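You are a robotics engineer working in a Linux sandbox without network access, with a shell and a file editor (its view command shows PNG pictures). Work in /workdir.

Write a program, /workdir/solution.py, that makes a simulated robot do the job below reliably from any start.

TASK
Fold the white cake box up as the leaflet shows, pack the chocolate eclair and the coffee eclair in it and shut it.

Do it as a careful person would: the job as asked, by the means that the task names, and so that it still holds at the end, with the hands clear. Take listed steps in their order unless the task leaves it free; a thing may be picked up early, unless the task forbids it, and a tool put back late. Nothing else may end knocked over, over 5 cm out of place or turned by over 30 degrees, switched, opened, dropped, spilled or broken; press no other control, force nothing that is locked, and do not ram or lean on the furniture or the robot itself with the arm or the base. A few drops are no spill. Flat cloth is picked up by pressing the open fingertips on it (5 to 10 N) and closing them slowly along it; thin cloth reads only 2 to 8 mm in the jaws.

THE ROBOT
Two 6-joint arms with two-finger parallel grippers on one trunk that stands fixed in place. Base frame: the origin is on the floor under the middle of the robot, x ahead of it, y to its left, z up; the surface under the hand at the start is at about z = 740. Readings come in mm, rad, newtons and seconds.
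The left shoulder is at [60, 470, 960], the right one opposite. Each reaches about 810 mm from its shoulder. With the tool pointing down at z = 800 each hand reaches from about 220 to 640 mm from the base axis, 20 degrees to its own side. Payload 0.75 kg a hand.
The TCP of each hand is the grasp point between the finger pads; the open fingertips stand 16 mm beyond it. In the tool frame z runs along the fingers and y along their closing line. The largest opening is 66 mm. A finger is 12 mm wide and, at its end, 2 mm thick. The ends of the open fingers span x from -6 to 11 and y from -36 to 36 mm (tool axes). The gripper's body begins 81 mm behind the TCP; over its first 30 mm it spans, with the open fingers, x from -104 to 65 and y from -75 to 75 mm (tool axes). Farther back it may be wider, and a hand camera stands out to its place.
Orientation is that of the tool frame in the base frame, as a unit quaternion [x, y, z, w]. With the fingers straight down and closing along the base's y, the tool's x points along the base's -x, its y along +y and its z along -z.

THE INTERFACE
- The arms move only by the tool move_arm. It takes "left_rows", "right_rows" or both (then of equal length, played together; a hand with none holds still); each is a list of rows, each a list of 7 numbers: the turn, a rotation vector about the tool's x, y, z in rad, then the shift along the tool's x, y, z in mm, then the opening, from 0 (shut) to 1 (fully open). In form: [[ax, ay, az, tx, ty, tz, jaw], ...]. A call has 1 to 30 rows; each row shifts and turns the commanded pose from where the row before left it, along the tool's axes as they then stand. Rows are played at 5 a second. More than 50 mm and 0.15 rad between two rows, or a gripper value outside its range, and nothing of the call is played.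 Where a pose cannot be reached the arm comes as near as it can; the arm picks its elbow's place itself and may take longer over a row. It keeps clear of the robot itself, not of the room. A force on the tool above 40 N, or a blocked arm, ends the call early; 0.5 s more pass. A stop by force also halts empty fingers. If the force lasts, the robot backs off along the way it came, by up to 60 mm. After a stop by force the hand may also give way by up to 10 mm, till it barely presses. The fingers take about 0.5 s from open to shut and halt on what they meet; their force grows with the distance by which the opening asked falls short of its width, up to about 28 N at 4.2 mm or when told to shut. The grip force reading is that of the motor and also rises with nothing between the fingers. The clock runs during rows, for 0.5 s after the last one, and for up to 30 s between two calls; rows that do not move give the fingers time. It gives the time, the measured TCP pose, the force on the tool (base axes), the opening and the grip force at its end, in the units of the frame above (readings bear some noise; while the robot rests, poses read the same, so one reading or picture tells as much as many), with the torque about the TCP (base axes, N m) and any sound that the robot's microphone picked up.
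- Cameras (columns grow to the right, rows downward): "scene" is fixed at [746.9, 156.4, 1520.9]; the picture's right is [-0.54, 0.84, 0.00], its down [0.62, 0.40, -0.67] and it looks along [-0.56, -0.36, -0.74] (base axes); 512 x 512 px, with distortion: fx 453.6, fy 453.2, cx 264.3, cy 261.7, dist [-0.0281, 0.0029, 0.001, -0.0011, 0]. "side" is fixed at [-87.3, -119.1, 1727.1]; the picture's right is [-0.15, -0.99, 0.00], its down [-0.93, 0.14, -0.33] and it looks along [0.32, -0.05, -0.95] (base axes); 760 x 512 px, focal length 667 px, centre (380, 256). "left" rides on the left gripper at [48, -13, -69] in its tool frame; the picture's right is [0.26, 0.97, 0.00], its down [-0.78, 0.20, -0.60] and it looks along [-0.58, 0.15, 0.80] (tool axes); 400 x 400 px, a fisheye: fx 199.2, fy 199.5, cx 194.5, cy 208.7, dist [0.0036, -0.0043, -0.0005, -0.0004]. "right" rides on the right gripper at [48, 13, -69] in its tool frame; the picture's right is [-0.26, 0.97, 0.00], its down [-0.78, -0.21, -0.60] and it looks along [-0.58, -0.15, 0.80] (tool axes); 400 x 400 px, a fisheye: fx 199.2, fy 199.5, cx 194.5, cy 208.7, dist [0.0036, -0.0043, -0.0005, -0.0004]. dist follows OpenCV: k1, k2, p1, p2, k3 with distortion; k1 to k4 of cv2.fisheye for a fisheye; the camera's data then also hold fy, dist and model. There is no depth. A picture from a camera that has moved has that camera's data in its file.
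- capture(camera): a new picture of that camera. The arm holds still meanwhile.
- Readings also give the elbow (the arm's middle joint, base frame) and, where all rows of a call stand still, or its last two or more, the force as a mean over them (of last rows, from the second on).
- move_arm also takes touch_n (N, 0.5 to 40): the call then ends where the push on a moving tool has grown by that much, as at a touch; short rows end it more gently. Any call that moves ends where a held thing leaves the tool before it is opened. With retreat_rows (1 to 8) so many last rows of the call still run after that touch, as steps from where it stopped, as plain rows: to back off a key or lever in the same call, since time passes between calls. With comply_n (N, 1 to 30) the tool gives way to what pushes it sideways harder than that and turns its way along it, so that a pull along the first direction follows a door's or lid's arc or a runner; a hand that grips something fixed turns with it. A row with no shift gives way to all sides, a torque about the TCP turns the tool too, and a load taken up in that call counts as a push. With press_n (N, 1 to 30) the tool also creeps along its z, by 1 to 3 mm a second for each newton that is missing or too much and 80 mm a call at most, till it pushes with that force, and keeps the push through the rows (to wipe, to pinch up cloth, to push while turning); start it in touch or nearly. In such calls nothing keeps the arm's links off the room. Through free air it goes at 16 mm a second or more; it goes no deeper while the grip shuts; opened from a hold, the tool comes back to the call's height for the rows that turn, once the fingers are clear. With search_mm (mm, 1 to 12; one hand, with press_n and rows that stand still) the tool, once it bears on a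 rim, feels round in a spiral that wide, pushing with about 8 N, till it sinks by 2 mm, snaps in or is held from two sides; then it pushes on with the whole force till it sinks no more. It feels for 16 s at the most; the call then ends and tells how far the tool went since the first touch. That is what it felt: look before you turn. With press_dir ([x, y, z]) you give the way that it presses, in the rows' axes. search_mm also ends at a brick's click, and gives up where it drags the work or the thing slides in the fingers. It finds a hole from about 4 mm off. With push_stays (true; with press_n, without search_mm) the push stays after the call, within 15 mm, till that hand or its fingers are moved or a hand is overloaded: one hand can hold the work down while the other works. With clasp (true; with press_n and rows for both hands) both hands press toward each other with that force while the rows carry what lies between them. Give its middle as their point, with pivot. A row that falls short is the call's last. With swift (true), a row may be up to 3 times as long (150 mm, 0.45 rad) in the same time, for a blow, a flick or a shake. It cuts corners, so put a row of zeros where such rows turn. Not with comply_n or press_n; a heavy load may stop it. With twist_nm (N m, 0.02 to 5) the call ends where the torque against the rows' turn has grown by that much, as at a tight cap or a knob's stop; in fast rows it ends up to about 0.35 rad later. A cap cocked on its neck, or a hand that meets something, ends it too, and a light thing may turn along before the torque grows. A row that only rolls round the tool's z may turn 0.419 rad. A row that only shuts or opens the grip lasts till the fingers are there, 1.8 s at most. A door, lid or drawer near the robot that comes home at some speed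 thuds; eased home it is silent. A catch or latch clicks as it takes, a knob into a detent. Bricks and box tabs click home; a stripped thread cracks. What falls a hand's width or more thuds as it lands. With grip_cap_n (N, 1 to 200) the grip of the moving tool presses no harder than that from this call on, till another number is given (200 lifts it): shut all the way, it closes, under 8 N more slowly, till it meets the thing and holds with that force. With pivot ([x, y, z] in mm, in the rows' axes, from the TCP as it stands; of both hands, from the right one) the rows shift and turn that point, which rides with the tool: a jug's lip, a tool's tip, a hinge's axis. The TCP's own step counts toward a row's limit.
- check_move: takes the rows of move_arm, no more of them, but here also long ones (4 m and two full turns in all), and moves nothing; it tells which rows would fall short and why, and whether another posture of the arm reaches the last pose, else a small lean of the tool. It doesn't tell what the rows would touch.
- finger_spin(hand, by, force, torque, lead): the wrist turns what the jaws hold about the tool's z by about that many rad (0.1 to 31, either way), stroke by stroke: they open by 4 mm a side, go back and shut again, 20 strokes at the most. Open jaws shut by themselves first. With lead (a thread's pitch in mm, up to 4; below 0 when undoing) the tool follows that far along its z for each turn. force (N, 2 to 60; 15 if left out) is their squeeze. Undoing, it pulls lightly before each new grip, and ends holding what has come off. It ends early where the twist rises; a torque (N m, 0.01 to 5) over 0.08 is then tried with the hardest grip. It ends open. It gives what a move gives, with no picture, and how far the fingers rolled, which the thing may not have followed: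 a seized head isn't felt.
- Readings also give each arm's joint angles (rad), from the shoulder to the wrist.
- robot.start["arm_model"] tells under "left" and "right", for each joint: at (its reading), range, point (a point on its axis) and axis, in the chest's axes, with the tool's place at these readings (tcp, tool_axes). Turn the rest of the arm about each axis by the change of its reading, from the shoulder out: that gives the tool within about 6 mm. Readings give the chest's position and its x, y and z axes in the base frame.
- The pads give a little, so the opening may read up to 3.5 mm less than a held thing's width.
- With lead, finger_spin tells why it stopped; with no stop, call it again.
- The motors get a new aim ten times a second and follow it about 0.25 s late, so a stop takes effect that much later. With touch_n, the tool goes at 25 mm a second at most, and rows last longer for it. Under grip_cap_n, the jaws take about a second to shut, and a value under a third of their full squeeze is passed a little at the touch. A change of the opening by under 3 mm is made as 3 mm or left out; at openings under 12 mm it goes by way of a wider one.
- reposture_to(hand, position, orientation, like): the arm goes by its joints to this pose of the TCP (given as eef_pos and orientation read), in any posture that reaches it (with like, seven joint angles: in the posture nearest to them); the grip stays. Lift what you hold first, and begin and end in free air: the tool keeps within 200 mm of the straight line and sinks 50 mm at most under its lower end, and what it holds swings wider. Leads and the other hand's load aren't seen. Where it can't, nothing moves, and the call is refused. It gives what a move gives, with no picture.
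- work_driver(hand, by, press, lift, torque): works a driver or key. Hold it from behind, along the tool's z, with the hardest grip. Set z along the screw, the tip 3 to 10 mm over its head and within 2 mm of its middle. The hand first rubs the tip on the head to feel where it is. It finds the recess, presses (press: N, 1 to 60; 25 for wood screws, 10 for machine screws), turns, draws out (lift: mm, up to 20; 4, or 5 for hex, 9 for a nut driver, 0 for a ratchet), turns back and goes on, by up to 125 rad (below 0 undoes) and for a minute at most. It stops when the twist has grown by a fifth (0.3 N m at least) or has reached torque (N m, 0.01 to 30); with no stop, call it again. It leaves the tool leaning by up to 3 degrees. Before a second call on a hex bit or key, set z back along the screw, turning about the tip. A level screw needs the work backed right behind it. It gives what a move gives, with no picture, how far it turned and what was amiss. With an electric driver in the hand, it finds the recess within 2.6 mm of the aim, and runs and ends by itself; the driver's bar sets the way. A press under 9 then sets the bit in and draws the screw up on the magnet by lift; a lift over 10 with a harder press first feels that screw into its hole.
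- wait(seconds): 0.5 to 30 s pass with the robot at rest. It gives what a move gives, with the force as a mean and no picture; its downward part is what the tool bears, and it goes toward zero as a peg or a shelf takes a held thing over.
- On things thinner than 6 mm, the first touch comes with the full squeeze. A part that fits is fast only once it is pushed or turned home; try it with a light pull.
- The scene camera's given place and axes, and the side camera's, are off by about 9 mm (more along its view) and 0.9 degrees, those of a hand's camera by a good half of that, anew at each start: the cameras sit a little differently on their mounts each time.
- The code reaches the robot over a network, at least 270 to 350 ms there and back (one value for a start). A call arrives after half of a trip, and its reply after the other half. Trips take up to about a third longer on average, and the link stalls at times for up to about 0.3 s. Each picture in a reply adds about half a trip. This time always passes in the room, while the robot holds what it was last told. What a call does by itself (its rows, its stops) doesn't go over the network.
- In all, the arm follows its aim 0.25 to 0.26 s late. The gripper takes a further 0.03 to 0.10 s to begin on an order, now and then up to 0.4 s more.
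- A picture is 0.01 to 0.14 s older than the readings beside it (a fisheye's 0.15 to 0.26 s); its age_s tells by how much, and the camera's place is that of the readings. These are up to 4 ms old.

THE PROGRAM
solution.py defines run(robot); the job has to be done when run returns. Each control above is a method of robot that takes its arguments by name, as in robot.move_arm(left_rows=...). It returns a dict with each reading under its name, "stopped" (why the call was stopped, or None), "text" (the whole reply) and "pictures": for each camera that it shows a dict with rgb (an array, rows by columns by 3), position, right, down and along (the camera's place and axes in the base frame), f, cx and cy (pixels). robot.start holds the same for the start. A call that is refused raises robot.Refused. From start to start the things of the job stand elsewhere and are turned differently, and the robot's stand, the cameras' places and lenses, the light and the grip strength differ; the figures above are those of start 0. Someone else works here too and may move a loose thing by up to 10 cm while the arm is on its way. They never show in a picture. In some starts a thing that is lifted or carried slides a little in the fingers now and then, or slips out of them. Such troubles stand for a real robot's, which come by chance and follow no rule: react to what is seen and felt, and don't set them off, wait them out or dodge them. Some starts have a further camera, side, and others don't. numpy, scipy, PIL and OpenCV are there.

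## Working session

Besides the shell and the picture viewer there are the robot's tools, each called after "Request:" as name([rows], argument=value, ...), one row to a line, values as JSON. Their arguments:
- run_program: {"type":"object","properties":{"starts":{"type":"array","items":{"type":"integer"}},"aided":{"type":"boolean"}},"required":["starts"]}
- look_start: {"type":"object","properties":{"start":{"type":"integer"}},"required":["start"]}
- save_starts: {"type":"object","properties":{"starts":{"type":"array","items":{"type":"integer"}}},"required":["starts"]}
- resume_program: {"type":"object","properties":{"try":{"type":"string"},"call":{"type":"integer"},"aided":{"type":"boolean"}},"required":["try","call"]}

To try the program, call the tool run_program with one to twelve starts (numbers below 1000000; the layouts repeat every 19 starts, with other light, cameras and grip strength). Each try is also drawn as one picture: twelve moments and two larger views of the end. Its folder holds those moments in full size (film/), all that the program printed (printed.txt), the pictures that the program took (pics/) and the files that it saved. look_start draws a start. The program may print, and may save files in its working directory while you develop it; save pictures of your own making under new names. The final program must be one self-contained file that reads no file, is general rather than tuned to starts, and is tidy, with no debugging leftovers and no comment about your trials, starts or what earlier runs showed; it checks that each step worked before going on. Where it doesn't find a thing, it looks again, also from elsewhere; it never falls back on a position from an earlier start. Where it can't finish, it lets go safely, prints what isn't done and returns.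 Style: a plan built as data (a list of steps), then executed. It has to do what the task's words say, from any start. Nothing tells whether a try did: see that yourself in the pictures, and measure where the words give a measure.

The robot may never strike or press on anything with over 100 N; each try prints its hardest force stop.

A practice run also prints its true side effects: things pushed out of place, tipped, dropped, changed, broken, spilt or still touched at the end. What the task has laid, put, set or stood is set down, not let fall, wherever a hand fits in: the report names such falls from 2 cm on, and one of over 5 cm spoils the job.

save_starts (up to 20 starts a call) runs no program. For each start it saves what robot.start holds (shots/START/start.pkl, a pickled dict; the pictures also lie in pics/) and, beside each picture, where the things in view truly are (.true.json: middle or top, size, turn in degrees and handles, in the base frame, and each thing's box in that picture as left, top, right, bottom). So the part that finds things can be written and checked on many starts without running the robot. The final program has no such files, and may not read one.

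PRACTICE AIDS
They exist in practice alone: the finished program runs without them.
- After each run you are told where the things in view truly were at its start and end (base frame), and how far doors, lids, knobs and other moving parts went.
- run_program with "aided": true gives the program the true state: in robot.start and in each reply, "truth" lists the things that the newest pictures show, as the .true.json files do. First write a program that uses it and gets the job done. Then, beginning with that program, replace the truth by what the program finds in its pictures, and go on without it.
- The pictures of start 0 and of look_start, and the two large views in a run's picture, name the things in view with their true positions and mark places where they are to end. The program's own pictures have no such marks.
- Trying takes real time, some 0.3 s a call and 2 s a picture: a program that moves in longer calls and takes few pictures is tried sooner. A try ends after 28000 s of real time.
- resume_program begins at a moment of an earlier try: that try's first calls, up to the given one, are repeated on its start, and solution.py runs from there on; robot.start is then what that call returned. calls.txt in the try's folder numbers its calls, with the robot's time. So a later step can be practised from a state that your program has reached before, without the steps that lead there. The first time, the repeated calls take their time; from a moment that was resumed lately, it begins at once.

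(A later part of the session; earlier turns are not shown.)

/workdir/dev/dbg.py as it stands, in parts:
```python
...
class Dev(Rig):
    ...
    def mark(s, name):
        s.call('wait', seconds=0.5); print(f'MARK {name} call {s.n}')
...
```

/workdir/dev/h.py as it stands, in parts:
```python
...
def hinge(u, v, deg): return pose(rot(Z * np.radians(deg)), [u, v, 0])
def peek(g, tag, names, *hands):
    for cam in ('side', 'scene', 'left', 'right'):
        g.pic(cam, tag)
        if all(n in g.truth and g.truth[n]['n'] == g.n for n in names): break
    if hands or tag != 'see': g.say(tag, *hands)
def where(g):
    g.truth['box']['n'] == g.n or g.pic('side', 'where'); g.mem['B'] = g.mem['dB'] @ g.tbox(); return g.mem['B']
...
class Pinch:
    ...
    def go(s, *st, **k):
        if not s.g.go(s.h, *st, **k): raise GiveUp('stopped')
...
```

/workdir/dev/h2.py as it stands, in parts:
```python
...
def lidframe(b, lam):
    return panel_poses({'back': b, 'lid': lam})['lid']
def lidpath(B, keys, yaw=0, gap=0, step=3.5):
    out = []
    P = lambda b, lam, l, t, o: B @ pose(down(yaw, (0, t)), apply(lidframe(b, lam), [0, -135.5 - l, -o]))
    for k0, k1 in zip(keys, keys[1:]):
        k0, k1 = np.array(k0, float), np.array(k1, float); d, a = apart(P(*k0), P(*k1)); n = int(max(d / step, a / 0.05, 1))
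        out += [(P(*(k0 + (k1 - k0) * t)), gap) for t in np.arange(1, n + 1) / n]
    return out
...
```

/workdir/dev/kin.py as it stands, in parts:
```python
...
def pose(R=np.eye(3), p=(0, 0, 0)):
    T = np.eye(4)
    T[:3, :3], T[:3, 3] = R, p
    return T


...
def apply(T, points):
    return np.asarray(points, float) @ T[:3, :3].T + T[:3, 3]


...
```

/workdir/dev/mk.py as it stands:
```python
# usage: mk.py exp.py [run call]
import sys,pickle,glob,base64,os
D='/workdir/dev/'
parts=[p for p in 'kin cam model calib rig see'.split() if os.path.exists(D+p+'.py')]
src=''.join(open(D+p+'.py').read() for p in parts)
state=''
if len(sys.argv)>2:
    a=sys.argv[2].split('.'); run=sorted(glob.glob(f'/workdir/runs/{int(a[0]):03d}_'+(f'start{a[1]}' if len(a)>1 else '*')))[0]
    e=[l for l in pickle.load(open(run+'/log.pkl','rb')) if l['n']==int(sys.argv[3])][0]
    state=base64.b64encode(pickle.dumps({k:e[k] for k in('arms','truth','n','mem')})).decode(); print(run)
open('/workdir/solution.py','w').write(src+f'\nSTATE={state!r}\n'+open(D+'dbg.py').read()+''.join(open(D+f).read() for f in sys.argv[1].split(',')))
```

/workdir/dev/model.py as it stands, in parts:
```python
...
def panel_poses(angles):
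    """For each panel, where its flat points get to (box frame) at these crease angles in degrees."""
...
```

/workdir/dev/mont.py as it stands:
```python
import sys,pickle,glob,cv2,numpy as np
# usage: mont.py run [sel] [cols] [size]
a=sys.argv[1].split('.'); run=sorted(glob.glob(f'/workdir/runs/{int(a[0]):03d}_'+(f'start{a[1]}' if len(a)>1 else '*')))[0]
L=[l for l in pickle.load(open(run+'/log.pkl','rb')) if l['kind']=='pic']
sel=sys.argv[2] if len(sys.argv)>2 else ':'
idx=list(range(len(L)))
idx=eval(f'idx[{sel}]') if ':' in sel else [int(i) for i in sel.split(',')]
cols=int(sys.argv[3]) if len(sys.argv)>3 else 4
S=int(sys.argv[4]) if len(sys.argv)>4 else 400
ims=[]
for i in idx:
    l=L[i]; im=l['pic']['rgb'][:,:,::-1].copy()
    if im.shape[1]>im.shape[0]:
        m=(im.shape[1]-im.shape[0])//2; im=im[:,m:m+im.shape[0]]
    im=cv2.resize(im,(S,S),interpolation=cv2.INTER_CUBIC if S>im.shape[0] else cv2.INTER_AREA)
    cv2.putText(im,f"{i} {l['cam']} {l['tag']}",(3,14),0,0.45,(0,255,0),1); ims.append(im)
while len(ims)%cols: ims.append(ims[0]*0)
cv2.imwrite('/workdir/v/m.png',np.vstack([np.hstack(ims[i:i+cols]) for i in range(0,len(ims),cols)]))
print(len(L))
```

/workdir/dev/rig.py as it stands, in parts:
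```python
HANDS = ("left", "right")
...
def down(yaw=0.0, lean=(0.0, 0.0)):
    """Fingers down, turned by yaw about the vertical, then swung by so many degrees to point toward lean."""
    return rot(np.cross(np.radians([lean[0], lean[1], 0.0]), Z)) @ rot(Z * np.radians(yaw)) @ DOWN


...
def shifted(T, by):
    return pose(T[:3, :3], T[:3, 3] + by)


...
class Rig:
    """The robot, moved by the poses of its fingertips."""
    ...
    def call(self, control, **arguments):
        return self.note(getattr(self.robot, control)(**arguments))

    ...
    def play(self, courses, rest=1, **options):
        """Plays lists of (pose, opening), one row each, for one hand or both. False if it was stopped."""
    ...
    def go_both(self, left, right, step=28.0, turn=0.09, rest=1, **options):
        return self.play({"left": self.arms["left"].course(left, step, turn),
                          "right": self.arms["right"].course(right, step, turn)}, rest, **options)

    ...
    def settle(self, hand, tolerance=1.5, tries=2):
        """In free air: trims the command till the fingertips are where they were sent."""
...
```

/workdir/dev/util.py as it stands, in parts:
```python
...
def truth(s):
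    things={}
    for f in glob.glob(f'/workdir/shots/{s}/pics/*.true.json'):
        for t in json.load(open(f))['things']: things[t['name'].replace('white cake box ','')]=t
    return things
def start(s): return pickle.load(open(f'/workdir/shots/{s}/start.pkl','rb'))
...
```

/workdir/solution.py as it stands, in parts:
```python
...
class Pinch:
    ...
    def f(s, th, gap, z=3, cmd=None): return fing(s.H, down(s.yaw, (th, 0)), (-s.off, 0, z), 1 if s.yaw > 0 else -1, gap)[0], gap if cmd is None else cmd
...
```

```bash
cd /workdir/dev; cat > e11.py <<'E'
def main(g):
    h = 'right'; N = ['back', 'lid', 'flap']; B = where(g); rest = 58; G = g.arms['left'].aim
    def path(K, **k): return [(T @ pose(p=[0, -32, 0]), 64) for T, _ in lidpath(B, K, **k)]
    def L(lam, f, d, back=0): return B @ pose(down(90, (0, -45)), apply(panel_poses({'back': 90, 'lid': lam, 'flap': f})['flap'], [0, -299.1 - d, -3]) + Y * back), 56
    g.go('left', shifted(G, [0, 30, 10]), L(66, rest, 30, 15), step=12); g.settle('left')
    g.play({'left': [L(66, f, 30) for f in np.arange(rest - 10, 101, 4)]}, rest=2); peek(g, 'tucked', N, *HANDS)
    back = 0; l0 = 66
    for l1 in (70, 73, 76, 78, 80):
        back += (g.truth['flap']['now'] - 103) * 0.45; print('back', back); B = where(g)
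        R = path([(91, l0, 50 + (l0 - 66) * .4, 31 - (l0 - 66) * .5, 1), (91, l1, 50 + (l1 - 66) * .4, 31 - (l1 - 66) * .5, 1)], step=1)
        g.play({'left': [L(l, 100, min(30, 30 - (l - 75) * 2.6), back) for l in np.linspace(l0, l1, len(R))], h: R}, rest=2); peek(g, f'in {l1}', N, *HANDS); l0 = l1
    g.go('left', shifted(g.arms['left'].aim, [0, 25, 10]), step=4); peek(g, 'let go', N, *HANDS); g.mark('in')
    P = B @ pose(down(90, (0, -30)), [0, 62, 54]); g.go('left', shifted(P, [0, 40, 55]), shifted(P, Z * 45)); g.go('left', P, step=3); g.arms['left'].push = -8 * Z; g.go('left', P, rest=4); peek(g, 'pressed', N, *HANDS)
    g.go(h, shifted(g.arms[h].aim, [0, -10, 40]), step=5); peek(g, 'right off', N, *HANDS)
    g.mark('down'); g.call('wait', seconds=8); g.arms['left'].push = 0 * Z
    g.go('left', shifted(P, Z * 40), step=3); peek(g, 'off', N, *HANDS)
    g.go_both([shifted(P, [0, 60, 140])], [shifted(g.arms[h].aim, [0, -60, 100])])
    for k in range(3): g.call('wait', seconds=20); peek(g, 'end', ['x'])
E
cd ..; python3 dev/mk.py prep.py,h.py,h2.py,e11.py 63 709
```

```text
/workdir/runs/063_start2
```

Request:
resume_program(try="063_start2", call=709, aided=true)

```text
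start 2: the program ran to its end; ended at 1706 s after 44 calls; force stops 0; side effects: none; picture: runs/064_start2/film.png
truly, at the start (base frame, mm): white cake box middle [349.0, -236.0, 741.0], turned -177.0 degrees; chocolate eclair middle [478.0, 201.0, 756.0], turned -105.0 degrees; white cake box inside top [349.0, -238.0, 743.0], turned -177.0 degrees; coffee eclair middle [458.0, 127.0, 756.0], turned -105.0 degrees; white cake box left side middle [455.0, -230.0, 741.0], turned to 0.0 degrees (shut 90.0, open 0.0); white cake box left back ear middle [461.0, -341.0, 741.0], turned to 0.0 degrees (shut 90.0, open 0.0); white cake box back wall middle [355.0, -347.0, 741.0], turned to -0.0 degrees (shut 90.0, open 0.0); white cake box left front ear middle [448.0, -118.0, 741.0], turned to -0.0 degrees (shut 90.0, open 0.0); cake box leaflet middle [674.0, -267.0, 873.0], turned -89.0 degrees; white cake box front wall middle [343.0, -125.0, 741.0], turned to -0.0 degrees (shut 90.0, open 0.0); small baking tray middle [468.0, 164.0, 745.0], turned -105.0 degrees; white cake box right side middle [243.0, -242.0, 741.0], turned to 0.0 degrees (shut 90.0, open 0.0); white cake box left lid wing middle [457.0, -451.0, 741.0], turned to 0.0 degrees (shut 90.0, open 0.0); white cake box wall top middle [341.0, -97.0, 741.0], turned to -0.0 degrees (shut 90.0, open 0.0); white cake box right back ear middle [249.0, -352.0, 741.0], turned to 0.0 degrees (shut 90.0, open 0.0); white cake box lid middle [361.0, -453.0, 741.0], turned to 0.0 degrees (shut 90.0, open 0.0)
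truly, at the end (base frame, mm): white cake box middle [415.0, -153.0, 741.0], turned -167.0 degrees; chocolate eclair middle [478.0, 201.0, 756.0], turned -105.0 degrees; white cake box inside top [415.0, -155.0, 743.0], turned -167.0 degrees; coffee eclair middle [458.0, 127.0, 756.0], turned -105.0 degrees; white cake box lid flap middle [429.0, -217.0, 953.0], turned to 24.7 degrees (shut 90.0, open 0.0); white cake box lid middle [436.0, -248.0, 859.0], turned to 53.0 degrees (shut 90.0, open 0.0); white cake box right lid wing middle [359.0, -246.0, 857.0], turned to 95.6 degrees (shut 90.0, open 0.0); white cake box left lid wing middle [506.0, -213.0, 857.0], turned to 93.3 degrees (shut 90.0, open 0.0); white cake box wall top middle [396.0, -72.0, 791.0], turned to 82.7 degrees (shut 90.0, open 0.0); white cake box right back ear middle [380.0, -247.0, 766.0], turned to 88.4 degrees (shut 90.0, open 0.0); white cake box back wall middle [437.0, -253.0, 761.0], turned to 51.0 degrees (shut 90.0, open 0.0); white cake box front wall middle [395.0, -68.0, 766.0], turned to 89.5 degrees (shut 90.0, open 0.0); white cake box inner wall middle [397.0, -75.0, 767.0], turned to 96.4 degrees (shut 90.0, open 0.0); white cake box left back ear middle [486.0, -223.0, 766.0], turned to 89.0 degrees (shut 90.0, open 0.0); white cake box right side middle [335.0, -171.0, 766.0], turned to 89.1 degrees (shut 90.0, open 0.0); white cake box left side middle [495.0, -135.0, 766.0], turned to 89.1 degrees (shut 90.0, open 0.0)
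truly, parts that move: white cake box left side turns from 90 (shut) to 0 (open) degrees: 0 at the start, 0 to 89.4 on the way, 89.1 at the end; white cake box left back ear turns from 90 (shut) to 0 (open) degrees: 0 at the start, 0 to 157.9 on the way, 89 at the end; white cake box back wall turns from 90 (shut) to 0 (open) degrees: -0 at the start, -0.5 to 90.7 on the way, 51 at the end; white cake box left front ear turns from 90 (shut) to 0 (open) degrees: -0 at the start, -0 to 90.1 on the way, 89.6 at the end; white cake box front wall turns from 90 (shut) to 0 (open) degrees: -0 at the start, -0 to 90.5 on the way, 89.5 at the end; white cake box right side turns from 90 (shut) to 0 (open) degrees: 0 at the start, 0 to 89.1 on the way, 89.1 at the end; white cake box left lid wing turns from 90 (shut) to 0 (open) degrees: 0 at the start, 0 to 156.9 on the way, 93.3 at the end; white cake box wall top turns from 90 (shut) to 0 (open) degrees: -0 at the start, -0 to 83.2 on the way, 82.7 at the end
[714] tucked: l 1,77,90 e 1,3,1 w56.0 g0 F -5,9,5 r -2,-74,56 e 3,-1,0 w63.5 g0 F 2,1,-4 | back=90 far back ear=93 far front ear=90 far side=89 far wing=94 flap=90 front=90 inner=96 lid=63 near back ear=91 near front ear=90 near side=89 near wing=96 top=83 | 368,-103,741 4
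back -6.075
[716] in 70: l 2,73,79 e 2,2,1 w56.0 g0 F -1,2,5 r 1,-70,52 e 1,-5,-2 w63.5 g0 F -9,-7,3 | flap=84 lid=72 | 371,-107,741 5
back -14.444999999999997
[718] in 73: l 4,69,69 e 4,5,0 w56.0 g0 F -0,6,7 r 3,-70,50 e 3,-6,-2 w63.8 g1 F -8,-8,5 | back=87 far back ear=92 flap=75 lid=80 near back ear=90 | 375,-115,741 7
back -27.225
[720] in 76: l 12,59,68 e 12,8,5 w56.3 g1 F -6,22,14 r 10,-81,50 e 10,-18,-1 w63.5 g0 F -11,-15,8 | back=86 far back ear=89 flap=74 lid=81 near back ear=89 | 388,-131,741 9
back -40.275000000000006
[722] in 78: l 20,50,69 e 20,11,6 w56.3 g1 F -8,27,16 r 16,-90,51 e 16,-29,1 w62.9 g0 F -11,-17,10 | flap=75 | 409,-155,741 10
back -52.87500000000001
[724] in 80: l 26,39,68 e 26,13,6 w56.5 g2 F -9,32,16 r 20,-101,52 e 20,-40,3 w62.6 g0 F -10,-18,13 | far wing=93 flap=76 | 438,-188,741 10
[726] let go: l 13,56,71 e 8,5,-1 w56.0 g0 F 9,-12,-7 r 14,-83,52 e 14,-22,3 w63.8 g0 F -6,-10,9 | back=90 far back ear=90 flap=80 front=89 lid=76 near back ear=90 | 429,-175,741 12
MARK in call 727
[731] pressed: l -2,60,56 e -2,-2,2 w56.0 g0 F -4,8,13 r 4,-62,48 e 4,-1,-0 w63.5 g0 F -2,0,3 | flap=8 front=90 lid=88 | 415,-155,741 12
[733] right off: l -2,60,56 e -2,-2,2 w56.0 g0 F -3,6,14 r -2,-71,86 e 0,-0,-3 w63.5 g0 F 2,1,-8 |  | 415,-155,741 12
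MARK down call 734
[737] off: l -1,62,92 e -1,-0,-2 w56.0 g0 F 3,-7,-8 r 0,-71,89 e 2,-1,1 w63.5 g0 F 3,1,-5 | back=86 flap=23 lid=79 | 415,-154,741 13
[743] end: | back=51 far back ear=89 flap=25 lid=53 near back ear=88 | 415,-153,741 13
[748] end: |  | 415,-153,741 13
[753] end: |  | 415,-153,741 13
```

```bash
cd /workdir/dev; cat > e11.py <<'E'
def corner(B, lam, l=48, z=42, dv=0):
    a = np.array([0, -88.3 + dv, z]); b = apply(lidframe(90, lam), [0, -135.5 - l, 0]); c = b - a
    return B @ pose(down(0, (0, np.degrees(np.arctan2(c[2], c[1])))), (a + b) / 2), np.linalg.norm(c)
def main(g):
    h = 'right'; N = ['back', 'lid', 'flap']; B = where(g); rest = 58; G = g.arms['left'].aim; a = g.arms['left']
    g.go(h, corner(B, 67), step=2, turn=0.02, rest=3, grip_cap_n=200); peek(g, 'corner', N, *HANDS)
    P = lambda v, z: (B @ pose(down(90, (0, -45)), [0, v + 3.5, z]), 56)
    g.go('left', shifted(G, [0, 30, 10]), P(110, 100), step=12); g.settle('left'); peek(g, 'ready', N, *HANDS)
    a.push = -8 * B[:3, 1]; g.go('left', P(85, 96), P(70, 89), step=3, rest=2); peek(g, 'tucked', N, *HANDS)
    for (l0, z0), (l1, z1) in zip([(67, 89), (71, 76), (75, 64)], [(71, 76), (75, 64), (78, 59)]):
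        g.play({'left': [P(71.5, z) for z in np.linspace(z0, z1, 6)], h: [corner(B, l) for l in np.linspace(l0, l1, 6)]}, rest=2); peek(g, f'in {l1}', N, *HANDS)
    g.play({'left': [P(v, 59) for v in np.linspace(72, 78, 6)], h: [corner(B, l) for l in np.linspace(78, 84, 6)]}, rest=2); peek(g, 'funnel', N, *HANDS)
    a.push = 0 * Z; g.go('left', P(100, 66), step=4); peek(g, 'let go', N, *HANDS); g.mark('in')
    P = B @ pose(down(90, (0, -30)), [0, 62, 54]); g.go('left', shifted(P, [0, 40, 45]), shifted(P, Z * 40)); g.go('left', P, step=3); g.arms['left'].push = -10 * Z; g.go('left', P, rest=4); peek(g, 'pressed', N, *HANDS)
    g.go(h, shifted(g.arms[h].aim, [0, -10, 40]), step=5); peek(g, 'right off', N, *HANDS)
    g.mark('down'); g.call('wait', seconds=8); g.arms['left'].push = 0 * Z
    g.go('left', shifted(P, Z * 40), step=3); peek(g, 'off', N, *HANDS)
    g.go_both([shifted(P, [0, 60, 140])], [shifted(g.arms[h].aim, [0, -60, 100])])
    for k in range(3): g.call('wait', seconds=20); peek(g, 'end', ['x'])
E
cd ..; python3 dev/mk.py prep.py,h.py,h2.py,e11.py 63 709
```

```text
/workdir/runs/063_start2
```

Request:
resume_program(try="063_start2", call=709, aided=true)

```text
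start 2: the program ran to its end; ended at 1711 s after 46 calls; force stops 0; side effects: none; picture: runs/065_start2/film.png
truly, at the start (base frame, mm): white cake box middle [349.0, -236.0, 741.0], turned -177.0 degrees; chocolate eclair middle [478.0, 201.0, 756.0], turned -105.0 degrees; white cake box inside top [349.0, -238.0, 743.0], turned -177.0 degrees; coffee eclair middle [458.0, 127.0, 756.0], turned -105.0 degrees; white cake box left side middle [455.0, -230.0, 741.0], turned to 0.0 degrees (shut 90.0, open 0.0); white cake box left back ear middle [461.0, -341.0, 741.0], turned to 0.0 degrees (shut 90.0, open 0.0); white cake box back wall middle [355.0, -347.0, 741.0], turned to -0.0 degrees (shut 90.0, open 0.0); white cake box left front ear middle [448.0, -118.0, 741.0], turned to -0.0 degrees (shut 90.0, open 0.0); cake box leaflet middle [674.0, -267.0, 873.0], turned -89.0 degrees; white cake box front wall middle [343.0, -125.0, 741.0], turned to -0.0 degrees (shut 90.0, open 0.0); small baking tray middle [468.0, 164.0, 745.0], turned -105.0 degrees; white cake box right side middle [243.0, -242.0, 741.0], turned to 0.0 degrees (shut 90.0, open 0.0); white cake box left lid wing middle [457.0, -451.0, 741.0], turned to 0.0 degrees (shut 90.0, open 0.0); white cake box wall top middle [341.0, -97.0, 741.0], turned to -0.0 degrees (shut 90.0, open 0.0); white cake box right back ear middle [249.0, -352.0, 741.0], turned to 0.0 degrees (shut 90.0, open 0.0); white cake box lid middle [361.0, -453.0, 741.0], turned to 0.0 degrees (shut 90.0, open 0.0)
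truly, at the end (base frame, mm): white cake box middle [370.0, -104.0, 741.0], turned -174.0 degrees; chocolate eclair middle [478.0, 201.0, 756.0], turned -105.0 degrees; white cake box inside top [370.0, -105.0, 743.0], turned -174.0 degrees; coffee eclair middle [458.0, 127.0, 756.0], turned -105.0 degrees; white cake box lid flap middle [377.0, -181.0, 957.0], turned to 9.7 degrees (shut 90.0, open 0.0); white cake box lid middle [379.0, -205.0, 859.0], turned to 52.4 degrees (shut 90.0, open 0.0); white cake box right lid wing middle [303.0, -193.0, 858.0], turned to 95.5 degrees (shut 90.0, open 0.0); white cake box left lid wing middle [453.0, -178.0, 858.0], turned to 93.3 degrees (shut 90.0, open 0.0); white cake box wall top middle [361.0, -20.0, 791.0], turned to 82.7 degrees (shut 90.0, open 0.0); white cake box back wall middle [379.0, -206.0, 760.0], turned to 49.5 degrees (shut 90.0, open 0.0); white cake box front wall middle [361.0, -17.0, 766.0], turned to 89.5 degrees (shut 90.0, open 0.0); white cake box inner wall middle [362.0, -24.0, 767.0], turned to 96.4 degrees (shut 90.0, open 0.0); white cake box right back ear middle [323.0, -192.0, 766.0], turned to 88.4 degrees (shut 90.0, open 0.0); white cake box left back ear middle [432.0, -182.0, 766.0], turned to 89.0 degrees (shut 90.0, open 0.0); white cake box right side middle [288.0, -111.0, 766.0], turned to 89.1 degrees (shut 90.0, open 0.0); white cake box left side middle [451.0, -96.0, 766.0], turned to 89.1 degrees (shut 90.0, open 0.0)
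truly, parts that move: white cake box left side turns from 90 (shut) to 0 (open) degrees: 0 at the start, 0 to 89.2 on the way, 89.1 at the end; white cake box left back ear turns from 90 (shut) to 0 (open) degrees: 0 at the start, 0 to 89 on the way, 89 at the end; white cake box back wall turns from 90 (shut) to 0 (open) degrees: -0 at the start, -0 to 90.6 on the way, 49.5 at the end; white cake box left front ear turns from 90 (shut) to 0 (open) degrees: -0 at the start, -0 to -0 on the way, -0 at the end; white cake box front wall turns from 90 (shut) to 0 (open) degrees: -0 at the start, -0 to 90.5 on the way, 89.5 at the end; white cake box right side turns from 90 (shut) to 0 (open) degrees: 0 at the start, 0 to 89.1 on the way, 89.1 at the end; white cake box left lid wing turns from 90 (shut) to 0 (open) degrees: 0 at the start, 0 to 93.3 on the way, 93.3 at the end; white cake box wall top turns from 90 (shut) to 0 (open) degrees: -0 at the start, -0 to 83.1 on the way, 82.7 at the end
[712] corner: l 6,88,42 e 5,3,-1 w56.0 g0 F -0,3,2 r 1,-70,55 e 1,-4,-2 w55.1 g0 F -10,-6,4 | back=91 far back ear=93 far front ear=90 far side=89 far wing=94 flap=58 front=90 inner=96 lid=67 near back ear=92 near front ear=90 near side=89 near wing=96 top=83 | 368,-106,741 4
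[716] ready: l -1,115,100 e -1,1,-0 w56.0 g0 F 6,-7,-7 r 1,-68,56 e 1,-2,-1 w55.4 g0 F -7,-3,3 | lid=65 | 368,-103,741 4
[718] tucked: l -4,70,92 e -4,-4,3 w56.0 g0 F -6,12,4 r 3,-69,56 e 3,-3,-0 w55.1 g0 F -5,-5,4 | back=89 flap=90 lid=68 near back ear=91 | 369,-105,741 5
[720] in 71: l -5,71,80 e -5,-4,4 w56.0 g0 F 1,3,4 r 2,-70,53 e 2,-5,-2 w52.5 g0 F -3,-5,3 | back=86 flap=84 lid=77 near back ear=89 | 369,-105,741 5
[722] in 75: l -4,69,74 e -4,-6,10 w56.0 g0 F -4,10,12 r 4,-71,52 e 4,-7,-1 w52.2 g0 F -10,-9,5 | flap=80 lid=80 | 370,-107,741 5
[724] in 78: l -2,69,74 e -2,-6,15 w56.0 g0 F -6,14,16 r 4,-72,53 e 4,-8,1 w51.9 g0 F -10,-12,12 |  | 371,-108,741 5
[726] funnel: l -3,75,69 e -3,-6,10 w56.0 g0 F 4,-5,-3 r 5,-68,55 e 5,-4,6 w52.2 g0 F -12,-12,16 | back=90 flap=85 front=89 lid=75 near back ear=90 | 372,-107,741 6
[728] let go: l -1,104,64 e -1,0,-2 w56.0 g0 F 6,-10,-8 r 2,-66,49 e 2,-2,-0 w52.2 g0 F -5,-4,5 | flap=60 lid=82 | 369,-106,741 5
MARK in call 729
[733] pressed: l -1,60,55 e -1,-2,1 w56.0 g0 F -2,4,13 r 2,-65,49 e 2,-2,-1 w52.5 g0 F -3,-3,5 | flap=0 lid=88 | 370,-106,741 5
[735] right off: l -1,60,56 e -1,-2,2 w56.0 g0 F -1,3,13 r -2,-76,86 e -1,-2,-4 w52.5 g0 F 3,3,-8 | flap=-3 front=90 | 370,-106,741 5
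MARK down call 736
[739] off: l -1,61,93 e -1,-1,-1 w56.0 g0 F 2,-3,-8 r -0,-76,88 e 0,-2,-1 w52.5 g0 F 4,2,-4 | back=86 flap=8 lid=80 | 369,-105,741 5
[745] end: | back=50 far back ear=89 far wing=93 flap=10 lid=52 near back ear=88 | 370,-104,741 6
[750] end: |  | 370,-104,741 6
[755] end: |  | 370,-104,741 6
```

```bash
cd /workdir/dev; python3 - <<'E'
s=open('e11.py').read()
a=s.index("    P = lambda v, z"); b=s.index("    P = B @ pose(down(90, (0, -30))")
s=s[:a]+'''    P = lambda v, z: (B @ pose(down(90, (0, -17)), [0, v + 4.6, z - 1.4]), 56)
    g.go('left', shifted(G, [0, 30, 10]), P(112, 80), step=12); g.settle('left'); peek(g, 'ready', N, *HANDS)
    a.push = -6 * B[:3, 1]; g.go('left', P(95, 77), P(82, 68), P(69, 62), step=3, rest=2); peek(g, 'tucked', N, *HANDS)
    g.play({'left': [P(69, z) for z in np.linspace(62, 55, 4)], h: [corner(B, l) for l in np.linspace(67, 70, 4)]}, rest=2); peek(g, 'low', N, *HANDS)
    r = g.arms[h]; r.push = -10 * Z + 3 * B[:3, 1]
    for l0, l1 in ((70, 75), (75, 80), (80, 84)):
        g.play({'left': [P(max(69, 69 + (l - 77) * 1.2), 55) for l in np.linspace(l0, l1, 5)], h: [corner(B, l) for l in np.linspace(l0, l1, 5)]}, rest=2); peek(g, f'in {l1}', N, *HANDS)
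    a.push = 0 * Z; g.go('left', P(100, 66), step=4); peek(g, 'let go', N, *HANDS); g.mark('in'); r.push = 0 * Z
'''+s[b:]
open('e11.py','w').write(s)
E
cd ..; python3 dev/mk.py prep.py,h.py,h2.py,e11.py 63 709
```

```text
/workdir/runs/063_start2
```

Request:
resume_program(try="063_start2", call=709, aided=true)

```text
start 2: the program ran to its end; ended at 1708 s after 44 calls; force stops 0; side effects: none; picture: runs/066_start2/film.png
truly, at the start (base frame, mm): white cake box middle [349.0, -236.0, 741.0], turned -177.0 degrees; chocolate eclair middle [478.0, 201.0, 756.0], turned -105.0 degrees; white cake box inside top [349.0, -238.0, 743.0], turned -177.0 degrees; coffee eclair middle [458.0, 127.0, 756.0], turned -105.0 degrees; white cake box left side middle [455.0, -230.0, 741.0], turned to 0.0 degrees (shut 90.0, open 0.0); white cake box left back ear middle [461.0, -341.0, 741.0], turned to 0.0 degrees (shut 90.0, open 0.0); white cake box back wall middle [355.0, -347.0, 741.0], turned to -0.0 degrees (shut 90.0, open 0.0); white cake box left front ear middle [448.0, -118.0, 741.0], turned to -0.0 degrees (shut 90.0, open 0.0); cake box leaflet middle [674.0, -267.0, 873.0], turned -89.0 degrees; white cake box front wall middle [343.0, -125.0, 741.0], turned to -0.0 degrees (shut 90.0, open 0.0); small baking tray middle [468.0, 164.0, 745.0], turned -105.0 degrees; white cake box right side middle [243.0, -242.0, 741.0], turned to 0.0 degrees (shut 90.0, open 0.0); white cake box left lid wing middle [457.0, -451.0, 741.0], turned to 0.0 degrees (shut 90.0, open 0.0); white cake box wall top middle [341.0, -97.0, 741.0], turned to -0.0 degrees (shut 90.0, open 0.0); white cake box right back ear middle [249.0, -352.0,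 741.0], turned to 0.0 degrees (shut 90.0, open 0.0); white cake box lid middle [361.0, -453.0, 741.0], turned to 0.0 degrees (shut 90.0, open 0.0)
truly, at the end (base frame, mm): chocolate eclair middle [478.0, 201.0, 756.0], turned -105.0 degrees; white cake box inside top [367.0, -104.0, 743.0], turned -175.0 degrees; coffee eclair middle [458.0, 127.0, 756.0], turned -105.0 degrees; white cake box wall top middle [360.0, -20.0, 791.0], turned to 82.5 degrees (shut 90.0, open 0.0); white cake box back wall middle [374.0, -190.0, 766.0], turned to 88.0 degrees (shut 90.0, open 0.0); white cake box front wall middle [359.0, -16.0, 766.0], turned to 89.5 degrees (shut 90.0, open 0.0); white cake box inner wall middle [360.0, -23.0, 767.0], turned to 96.6 degrees (shut 90.0, open 0.0); white cake box lid flap middle [360.0, -28.0, 764.0], turned to 85.5 degrees (shut 90.0, open 0.0); white cake box lid middle [367.0, -109.0, 787.0], turned to 94.3 degrees (shut 90.0, open 0.0); white cake box right lid wing middle [292.0, -113.0, 768.0], turned to 95.9 degrees (shut 90.0, open 0.0); white cake box left lid wing middle [443.0, -101.0, 768.0], turned to 93.6 degrees (shut 90.0, open 0.0); white cake box right side middle [285.0, -110.0, 766.0], turned to 89.6 degrees (shut 90.0, open 0.0); white cake box left side middle [448.0, -96.0, 766.0], turned to 89.7 degrees (shut 90.0, open 0.0); small baking tray middle [468.0, 164.0, 745.0], turned -105.0 degrees; cake box leaflet middle [674.0, -267.0, 873.0], turned -89.0 degrees
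truly, parts that move: white cake box left side turns from 90 (shut) to 0 (open) degrees: 0 at the start, 0 to 89.7 on the way, 89.7 at the end; white cake box left back ear turns from 90 (shut) to 0 (open) degrees: 0 at the start, 0 to 0 on the way, 0 at the end; white cake box back wall turns from 90 (shut) to 0 (open) degrees: -0 at the start, -0 to 90.6 on the way, 88 at the end; white cake box left front ear turns from 90 (shut) to 0 (open) degrees: -0 at the start, -0 to -0 on the way, -0 at the end; white cake box front wall turns from 90 (shut) to 0 (open) degrees: -0 at the start, -0 to 90.5 on the way, 89.5 at the end; white cake box right side turns from 90 (shut) to 0 (open) degrees: 0 at the start, 0 to 89.6 on the way, 89.6 at the end; white cake box left lid wing turns from 90 (shut) to 0 (open) degrees: 0 at the start, 0 to 93.6 on the way, 93.6 at the end; white cake box wall top turns from 90 (shut) to 0 (open) degrees: -0 at the start, -0 to 83.1 on the way, 82.5 at the end
[712] corner: l 6,88,42 e 5,3,-1 w56.0 g0 F -0,3,2 r 1,-70,55 e 1,-4,-2 w55.1 g0 F -10,-6,4 | back=91 far back ear=93 far front ear=90 far side=89 far wing=94 flap=58 front=90 inner=96 lid=67 near back ear=92 near front ear=90 near side=89 near wing=96 top=83 | 368,-106,741 4
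[714] ready: l 0,117,79 e 0,0,0 w56.0 g0 F -7,11,1 r 2,-68,56 e 2,-2,-0 w55.4 g0 F -8,-6,4 | lid=65 | 368,-104,741 4
[716] tucked: l -2,71,62 e -2,-3,2 w56.0 g0 F -8,15,2 r 2,-68,56 e 2,-2,-0 w52.5 g0 F -6,-5,5 | back=90 flap=106 lid=66 near back ear=91 | 369,-103,741 4
[718] low: l -2,72,54 e -2,-2,0 w56.0 g0 F -3,7,3 r 2,-67,55 e 2,-1,0 w52.5 g1 F -6,-5,5 | flap=108 lid=68 | 369,-103,741 4
[720] in 75: l -2,72,52 e -2,-1,-2 w56.0 g0 F -2,7,1 r -0,-68,49 e -0,-4,-4 w52.5 g1 F -8,-8,12 | back=88 flap=110 front=89 lid=81 | 367,-105,741 5
[722] in 80: l -1,76,52 e -1,-1,-1 w56.0 g0 F 9,-14,-7 r 0,-65,50 e 0,-2,-1 w52.5 g1 F -9,-9,16 | back=90 lid=79 | 368,-103,741 5
[724] in 84: l -2,77,57 e -2,-5,3 w56.0 g0 F 10,-15,-6 r -2,-66,42 e -2,-2,-7 w52.5 g1 F -7,-6,5 | back=89 far side=90 flap=87 front=90 inner=97 lid=93 near back ear=92 near side=90 top=82 | 367,-104,741 4
[726] let go: l 0,105,63 e 0,0,-2 w56.0 g0 F 9,-14,-6 r -2,-66,42 e -2,-3,-8 w52.2 g0 F -4,-6,6 |  | 367,-104,741 4
MARK in call 727
[731] pressed: l -2,65,46 e -2,3,-8 w56.0 g0 F 1,-1,10 r -2,-66,42 e -2,-2,-8 w52.2 g0 F -2,-3,3 |  | 366,-104,741 4
[733] right off: l -1,65,46 e -1,3,-8 w56.0 g0 F 0,-1,9 r -1,-75,87 e -0,-1,-3 w52.2 g0 F 5,3,-6 | flap=86 lid=94 | 366,-104,741 4
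MARK down call 734
[737] off: l 1,63,93 e 1,1,-1 w56.0 g0 F 2,-2,-8 r -1,-75,89 e 0,-1,-1 w52.2 g0 F 4,3,-5 | back=88 near back ear=91 | 367,-103,741 5
[743] end: |  | 367,-103,741 5
[748] end: |  | 367,-103,741 5
[753] end: |  | 367,-103,741 5
```

```bash
cd /workdir
cp dev/e11.py dev/e_shut.py; ls runs/066_start2/film | head -20; python3 dev/mont.py 66 2,3,4,5,6,7,8,12 4 380
```

```text
00_1582s.png
01_1582s.png
02_1661s.png
03_1661s.png
04_1661s.png
05_1684s.png
06_1684s.png
07_1707s.png
08_1707s.png
09_1707s.png
10_1708s.png
11_1708s.png
24
```

View /workdir/runs/066_start2/film.png

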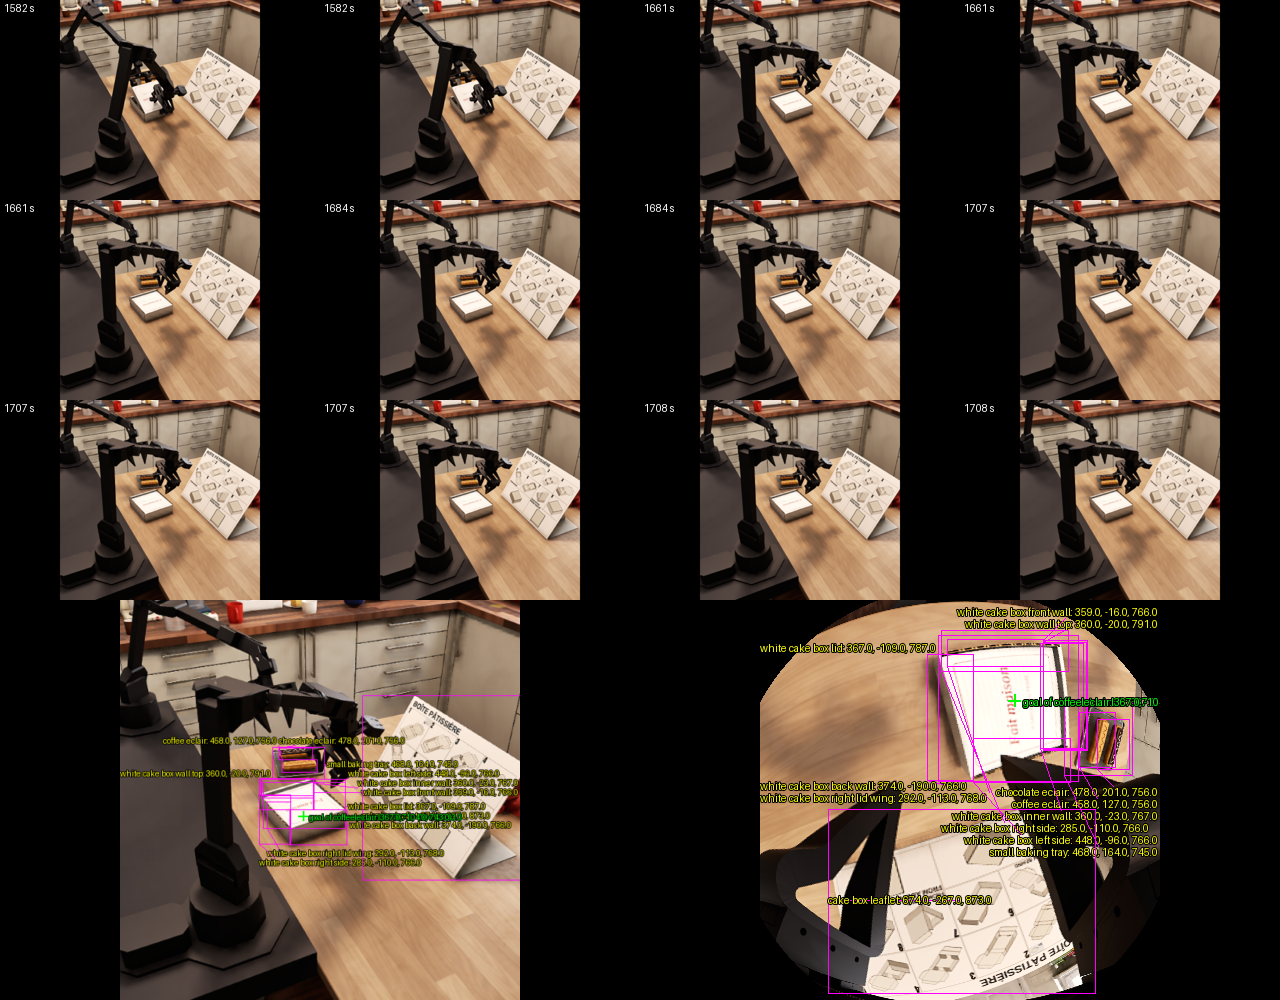

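```bash
cd /workdir; cat > /tmp/a.py <<'E'
exec(open('/workdir/dev/util.py').read())
for s in range(19):
    t=truth(s); st=start(s); f=lambda n:(','.join(f'{x:.0f}' for x in t[n]['centre'][:2])+f" {t[n]['yaw']:.0f}") if n in t else '?'
    print(s,'box',f('white cake box'),'| tray',f('small baking tray'),'| choc',f('chocolate eclair'),'| cof',f('coffee eclair'),'| leaf',f('cake box leaflet'),'|',list(st['pictures']),np.round(st['pictures']['scene']['position']), [n for n in t if n not in('white cake box','small baking tray','chocolate eclair','coffee eclair','cake box leaflet') and 'now' not in t[n] and n!='inside'])
print(truth(2)['chocolate eclair'],truth(2)['cake box leaflet'])
E
python3 /tmp/a.py; ls runs/037_start2; for r in 035 037 039 043; do echo "# $r"; sed -n '/^def main/,$p' runs/${r}_start2/solution.py; done 2>&1 | cut -c1-260
```

```text
0 box 302,-275 -177 | tray 258,120 -162 | choc 295,131 -162 | cof 222,108 -162 | leaf 586,-262 -87 | ['scene', 'right', 'left', 'side'] [ 747.  156. 1521.] []
1 box 317,-82 165 | tray ? | choc 384,335 -143 | cof 324,289 -143 | leaf 633,-140 -88 | ['scene', 'right', 'left', 'side'] [ -223. -1215.  1934.] []
2 box 349,-236 -177 | tray 468,164 -105 | choc 478,201 -105 | cof 458,127 -105 | leaf 674,-267 -89 | ['scene', 'right', 'left', 'side'] [  -87. -1165.  1571.] []
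3 box 362,-198 169 | tray 400,172 -147 | choc 432,193 -147 | cof 369,151 -147 | leaf ? | ['scene', 'right', 'left', 'side'] [  70. -876. 1345.] []
4 box 461,-240 164 | tray ? | choc 530,117 178 | cof 455,120 178 | leaf 729,-290 -89 | ['scene', 'right', 'left', 'side'] [   74. -1051.  1730.] []
5 box 456,-298 -176 | tray 422,90 -146 | choc 453,111 -146 | cof 390,68 -146 | leaf ? | ['scene', 'right', 'left', 'side'] [ -109. -1168.  2160.] []
6 box 345,-47 164 | tray 369,255 67 | choc 354,220 67 | cof 384,290 67 | leaf ? | ['scene', 'right', 'left', 'side'] [-116.  402. 1513.] []
7 box 360,-211 177 | tray 412,201 -145 | choc 443,222 -145 | cof 381,179 -145 | leaf 609,-202 -100 | ['scene', 'right', 'left', 'side'] [ 325. -783. 1556.] []
8 box 379,-308 -173 | tray 411,130 -113 | choc 426,165 -113 | cof 397,95 -113 | leaf 620,-350 -89 | ['scene', 'right', 'left', 'side'] [ -85.  427. 1916.] []
9 box 343,-146 169 | tray 354,171 -128 | choc 377,201 -128 | cof 331,141 -128 | leaf 620,-190 -100 | ['scene', 'right', 'left', 'side'] [  23. -750. 1427.] []
10 box 360,-146 166 | tray 420,243 62 | choc 402,209 62 | cof 437,277 62 | leaf ? | ['scene', 'right', 'left', 'side'] [1078. -589. 1796.] []
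11 box 358,-158 164 | tray 420,254 -147 | choc 452,274 -147 | cof 388,233 -147 | leaf ? | ['scene', 'right', 'left', 'side'] [ 806.  345. 1574.] []
12 box 284,-47 -173 | tray 328,313 -164 | choc 365,324 -164 | cof 292,302 -164 | leaf 578,-92 -85 | ['scene', 'right', 'left', 'side'] [ 639. -572. 1464.] []
13 box 326,-93 166 | tray 386,207 -158 | choc 421,221 -158 | cof 351,193 -158 | leaf ? | ['scene', 'right', 'left', 'side'] [  47. -774. 1351.] []
14 box 400,-194 175 | tray 356,236 77 | choc 348,199 77 | cof 365,273 77 | leaf 646,-208 -92 | ['scene', 'right', 'left', 'side'] [-167. -723. 1365.] []
15 box 467,-165 172 | tray 420,148 2 | choc 382,147 2 | cof 458,149 2 | leaf ? | ['scene', 'right', 'left', 'side'] [ -100. -1068.  1503.] []
16 box 436,-211 -176 | tray ? | choc 534,267 -172 | cof 459,257 -172 | leaf ? | ['scene', 'right', 'left', 'side'] [ 142.  600. 1423.] []
17 box 385,-240 167 | tray 440,126 75 | choc 431,89 75 | cof 450,163 75 | leaf 650,-300 -91 | ['scene', 'right', 'left', 'side'] [ -81. -839. 1353.] []
18 box 349,-184 -170 | tray 353,309 7 | choc 315,304 7 | cof 390,313 7 | leaf 632,-148 -96 | ['scene', 'right', 'left', 'side'] [ 846.  459. 1441.] []
{'name': 'chocolate eclair', 'centre': [478.0, 201.0, 756.0], 'size': [32.0, 105.0, 24.0], 'yaw': -105.0, 'tilt': 0, 'foot_top_z': [744.0, 767.0], 'box': [196, 159, 236, 207]} {'name': 'cake box leaflet', 'centre': [674.0, -267.0, 873.0], 'size': [420.0, 193.0, 265.0], 'yaw': -89.0, 'tilt': 0, 'foot_top_z': [740.0, 1005.0], 'box': [-19, 224, 113, 355]}
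calls.txt
film
film.png
log.pkl
pics
printed.txt
solution.py
# 035
def main(g):
    Hb = hinge(0, 135.6, 90); N = ['front', 'top', 'inner']
    for k in range(4):
        peek(g, 'state', N); r = g.truth['top']['now'] + g.truth['inner']['now']
        if r > 28: break
        if r < 5: pick(g, 'right', Hb, 53, 'inner', -90, th=30, hold=25, cap=10)
        else: stroke(g, 'right', Hb, 53, 'inner', -90, max(r, 13))
    g.go('right', shifted(g.arms['right'].aim, Z * 70)); g.mark('lifted')
# 037
def main(g):
    B = where(g); h = 'left'; a = g.arms[h]; u = -10; N = ['front', 'inner']
    def L(v, z, t, gap=0, lu=0, cmd=None):
        return fing(B, down(0, (lu, -t)), (u, v, z), 1, gap)[0], gap if cmd is None else cmd
    arc = lambda d, r: (86.6 + r * np.cos(np.radians(d)) + 1.5 * np.sin(np.radians(d)), 1.5 + r * np.sin(np.radians(d)))
    g.go(h, L(192, 80, 45, 66)); g.go(h, L(192, 12, 45, 66), step=14); g.settle(h)
    g.go(h, L(188, 4, 45, 66), L(148, 4, 45, 66), step=3, rest=2); peek(g, 'under', N, *HANDS); d0 = 3
    for d1 in (20, 45, 70, 92):
        g.play({h: [L(*arc(d, 60 - d * 0.16), 45, 66) for d in np.arange(d0, d1 + 0.1, 2)]}, rest=3); d0 = d1; peek(g, f'{d1}', N, *HANDS)
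    g.call('wait', seconds=8); peek(g, 'held', N, *HANDS); g.mark('front up')
    g.play({h: [L(*arc(d, 45), 45, 66) for d in np.arange(90, 40, -6)]}); g.go(h, L(150, 35, 45, 66), L(175, 45, 45, 66), step=8); peek(g, 'rest', N, *HANDS)
    g.go(h, L(165, 40, 42, 0), L(135, 25, 42, 0), step=8, grip_cap_n=200)
    g.play({h: [L(*arc(d, 40), 42) for d in np.arange(40, 91, 3)]}, rest=3); peek(g, 'again', N, *HANDS); g.mark('again')
    for v, z, t, w, lu in [(88, 42, 42, 25, 0), (88, 40, 35, 42, 0), (88, 35, 25, 40, 5), (88, 24, 15, 32, 12), (88, 19, 10, 20, 18), (88, 18, 6, 10, 22)]:
        g.go(h, L(v, z, t, w, lu=lu), step=1.5, turn=0.02, rest=5); peek(g, f'{t} {w}', N, *HANDS)
    g.mark('rolled')
# 039
def main(g):
    B = where(g); h = 'left'; a = g.arms[h]; N = ['front', 'inner']
    r = g.arms['right']; r.push = 0 * Z; r.load = 0 * Z; r.command, r.aim = forward('right', r.q + r.slack(r.q)[0]), r.tip()
    a.command, a.aim = forward(h, a.q + a.slack(a.q)[0]), a.tip(); a.trim *= 0
    g.go('right', shifted(r.aim, [0, -30, 40]))
    a.push = -5 * Z
    g.go(h, (a.aim, 8), rest=20); peek(g, 'wait', N, *HANDS)
    for w in (12, 15, 18, 22, 30):
        g.go(h, (a.aim, w), rest=10); peek(g, f'{w}', N, *HANDS)
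# 043
def main(g):
    g.go('left', shifted(g.arms['left'].aim, Z * 90)); g.go_both([PARK['left']], [PARK['right']]); g.anchor('left'); g.anchor('right'); g.mark('clicked')
    drag(g, 'right', flat_pose([390, -160, 0]), at=(0, -40), yaw=-90)
    for Hb, name, yaw in [(hinge(0, -299.1, -90), 'flap', 90), (hinge(77.2, -232, 0), 'far wing', 90), (hinge(-77.2, -232, 180), 'near wing', -90)]:
        wall(g, 'right', Hb, 40, name, yaw); press(g, 'right', Hb, 40, name, yaw); g.mark('pressed ' + name)
```

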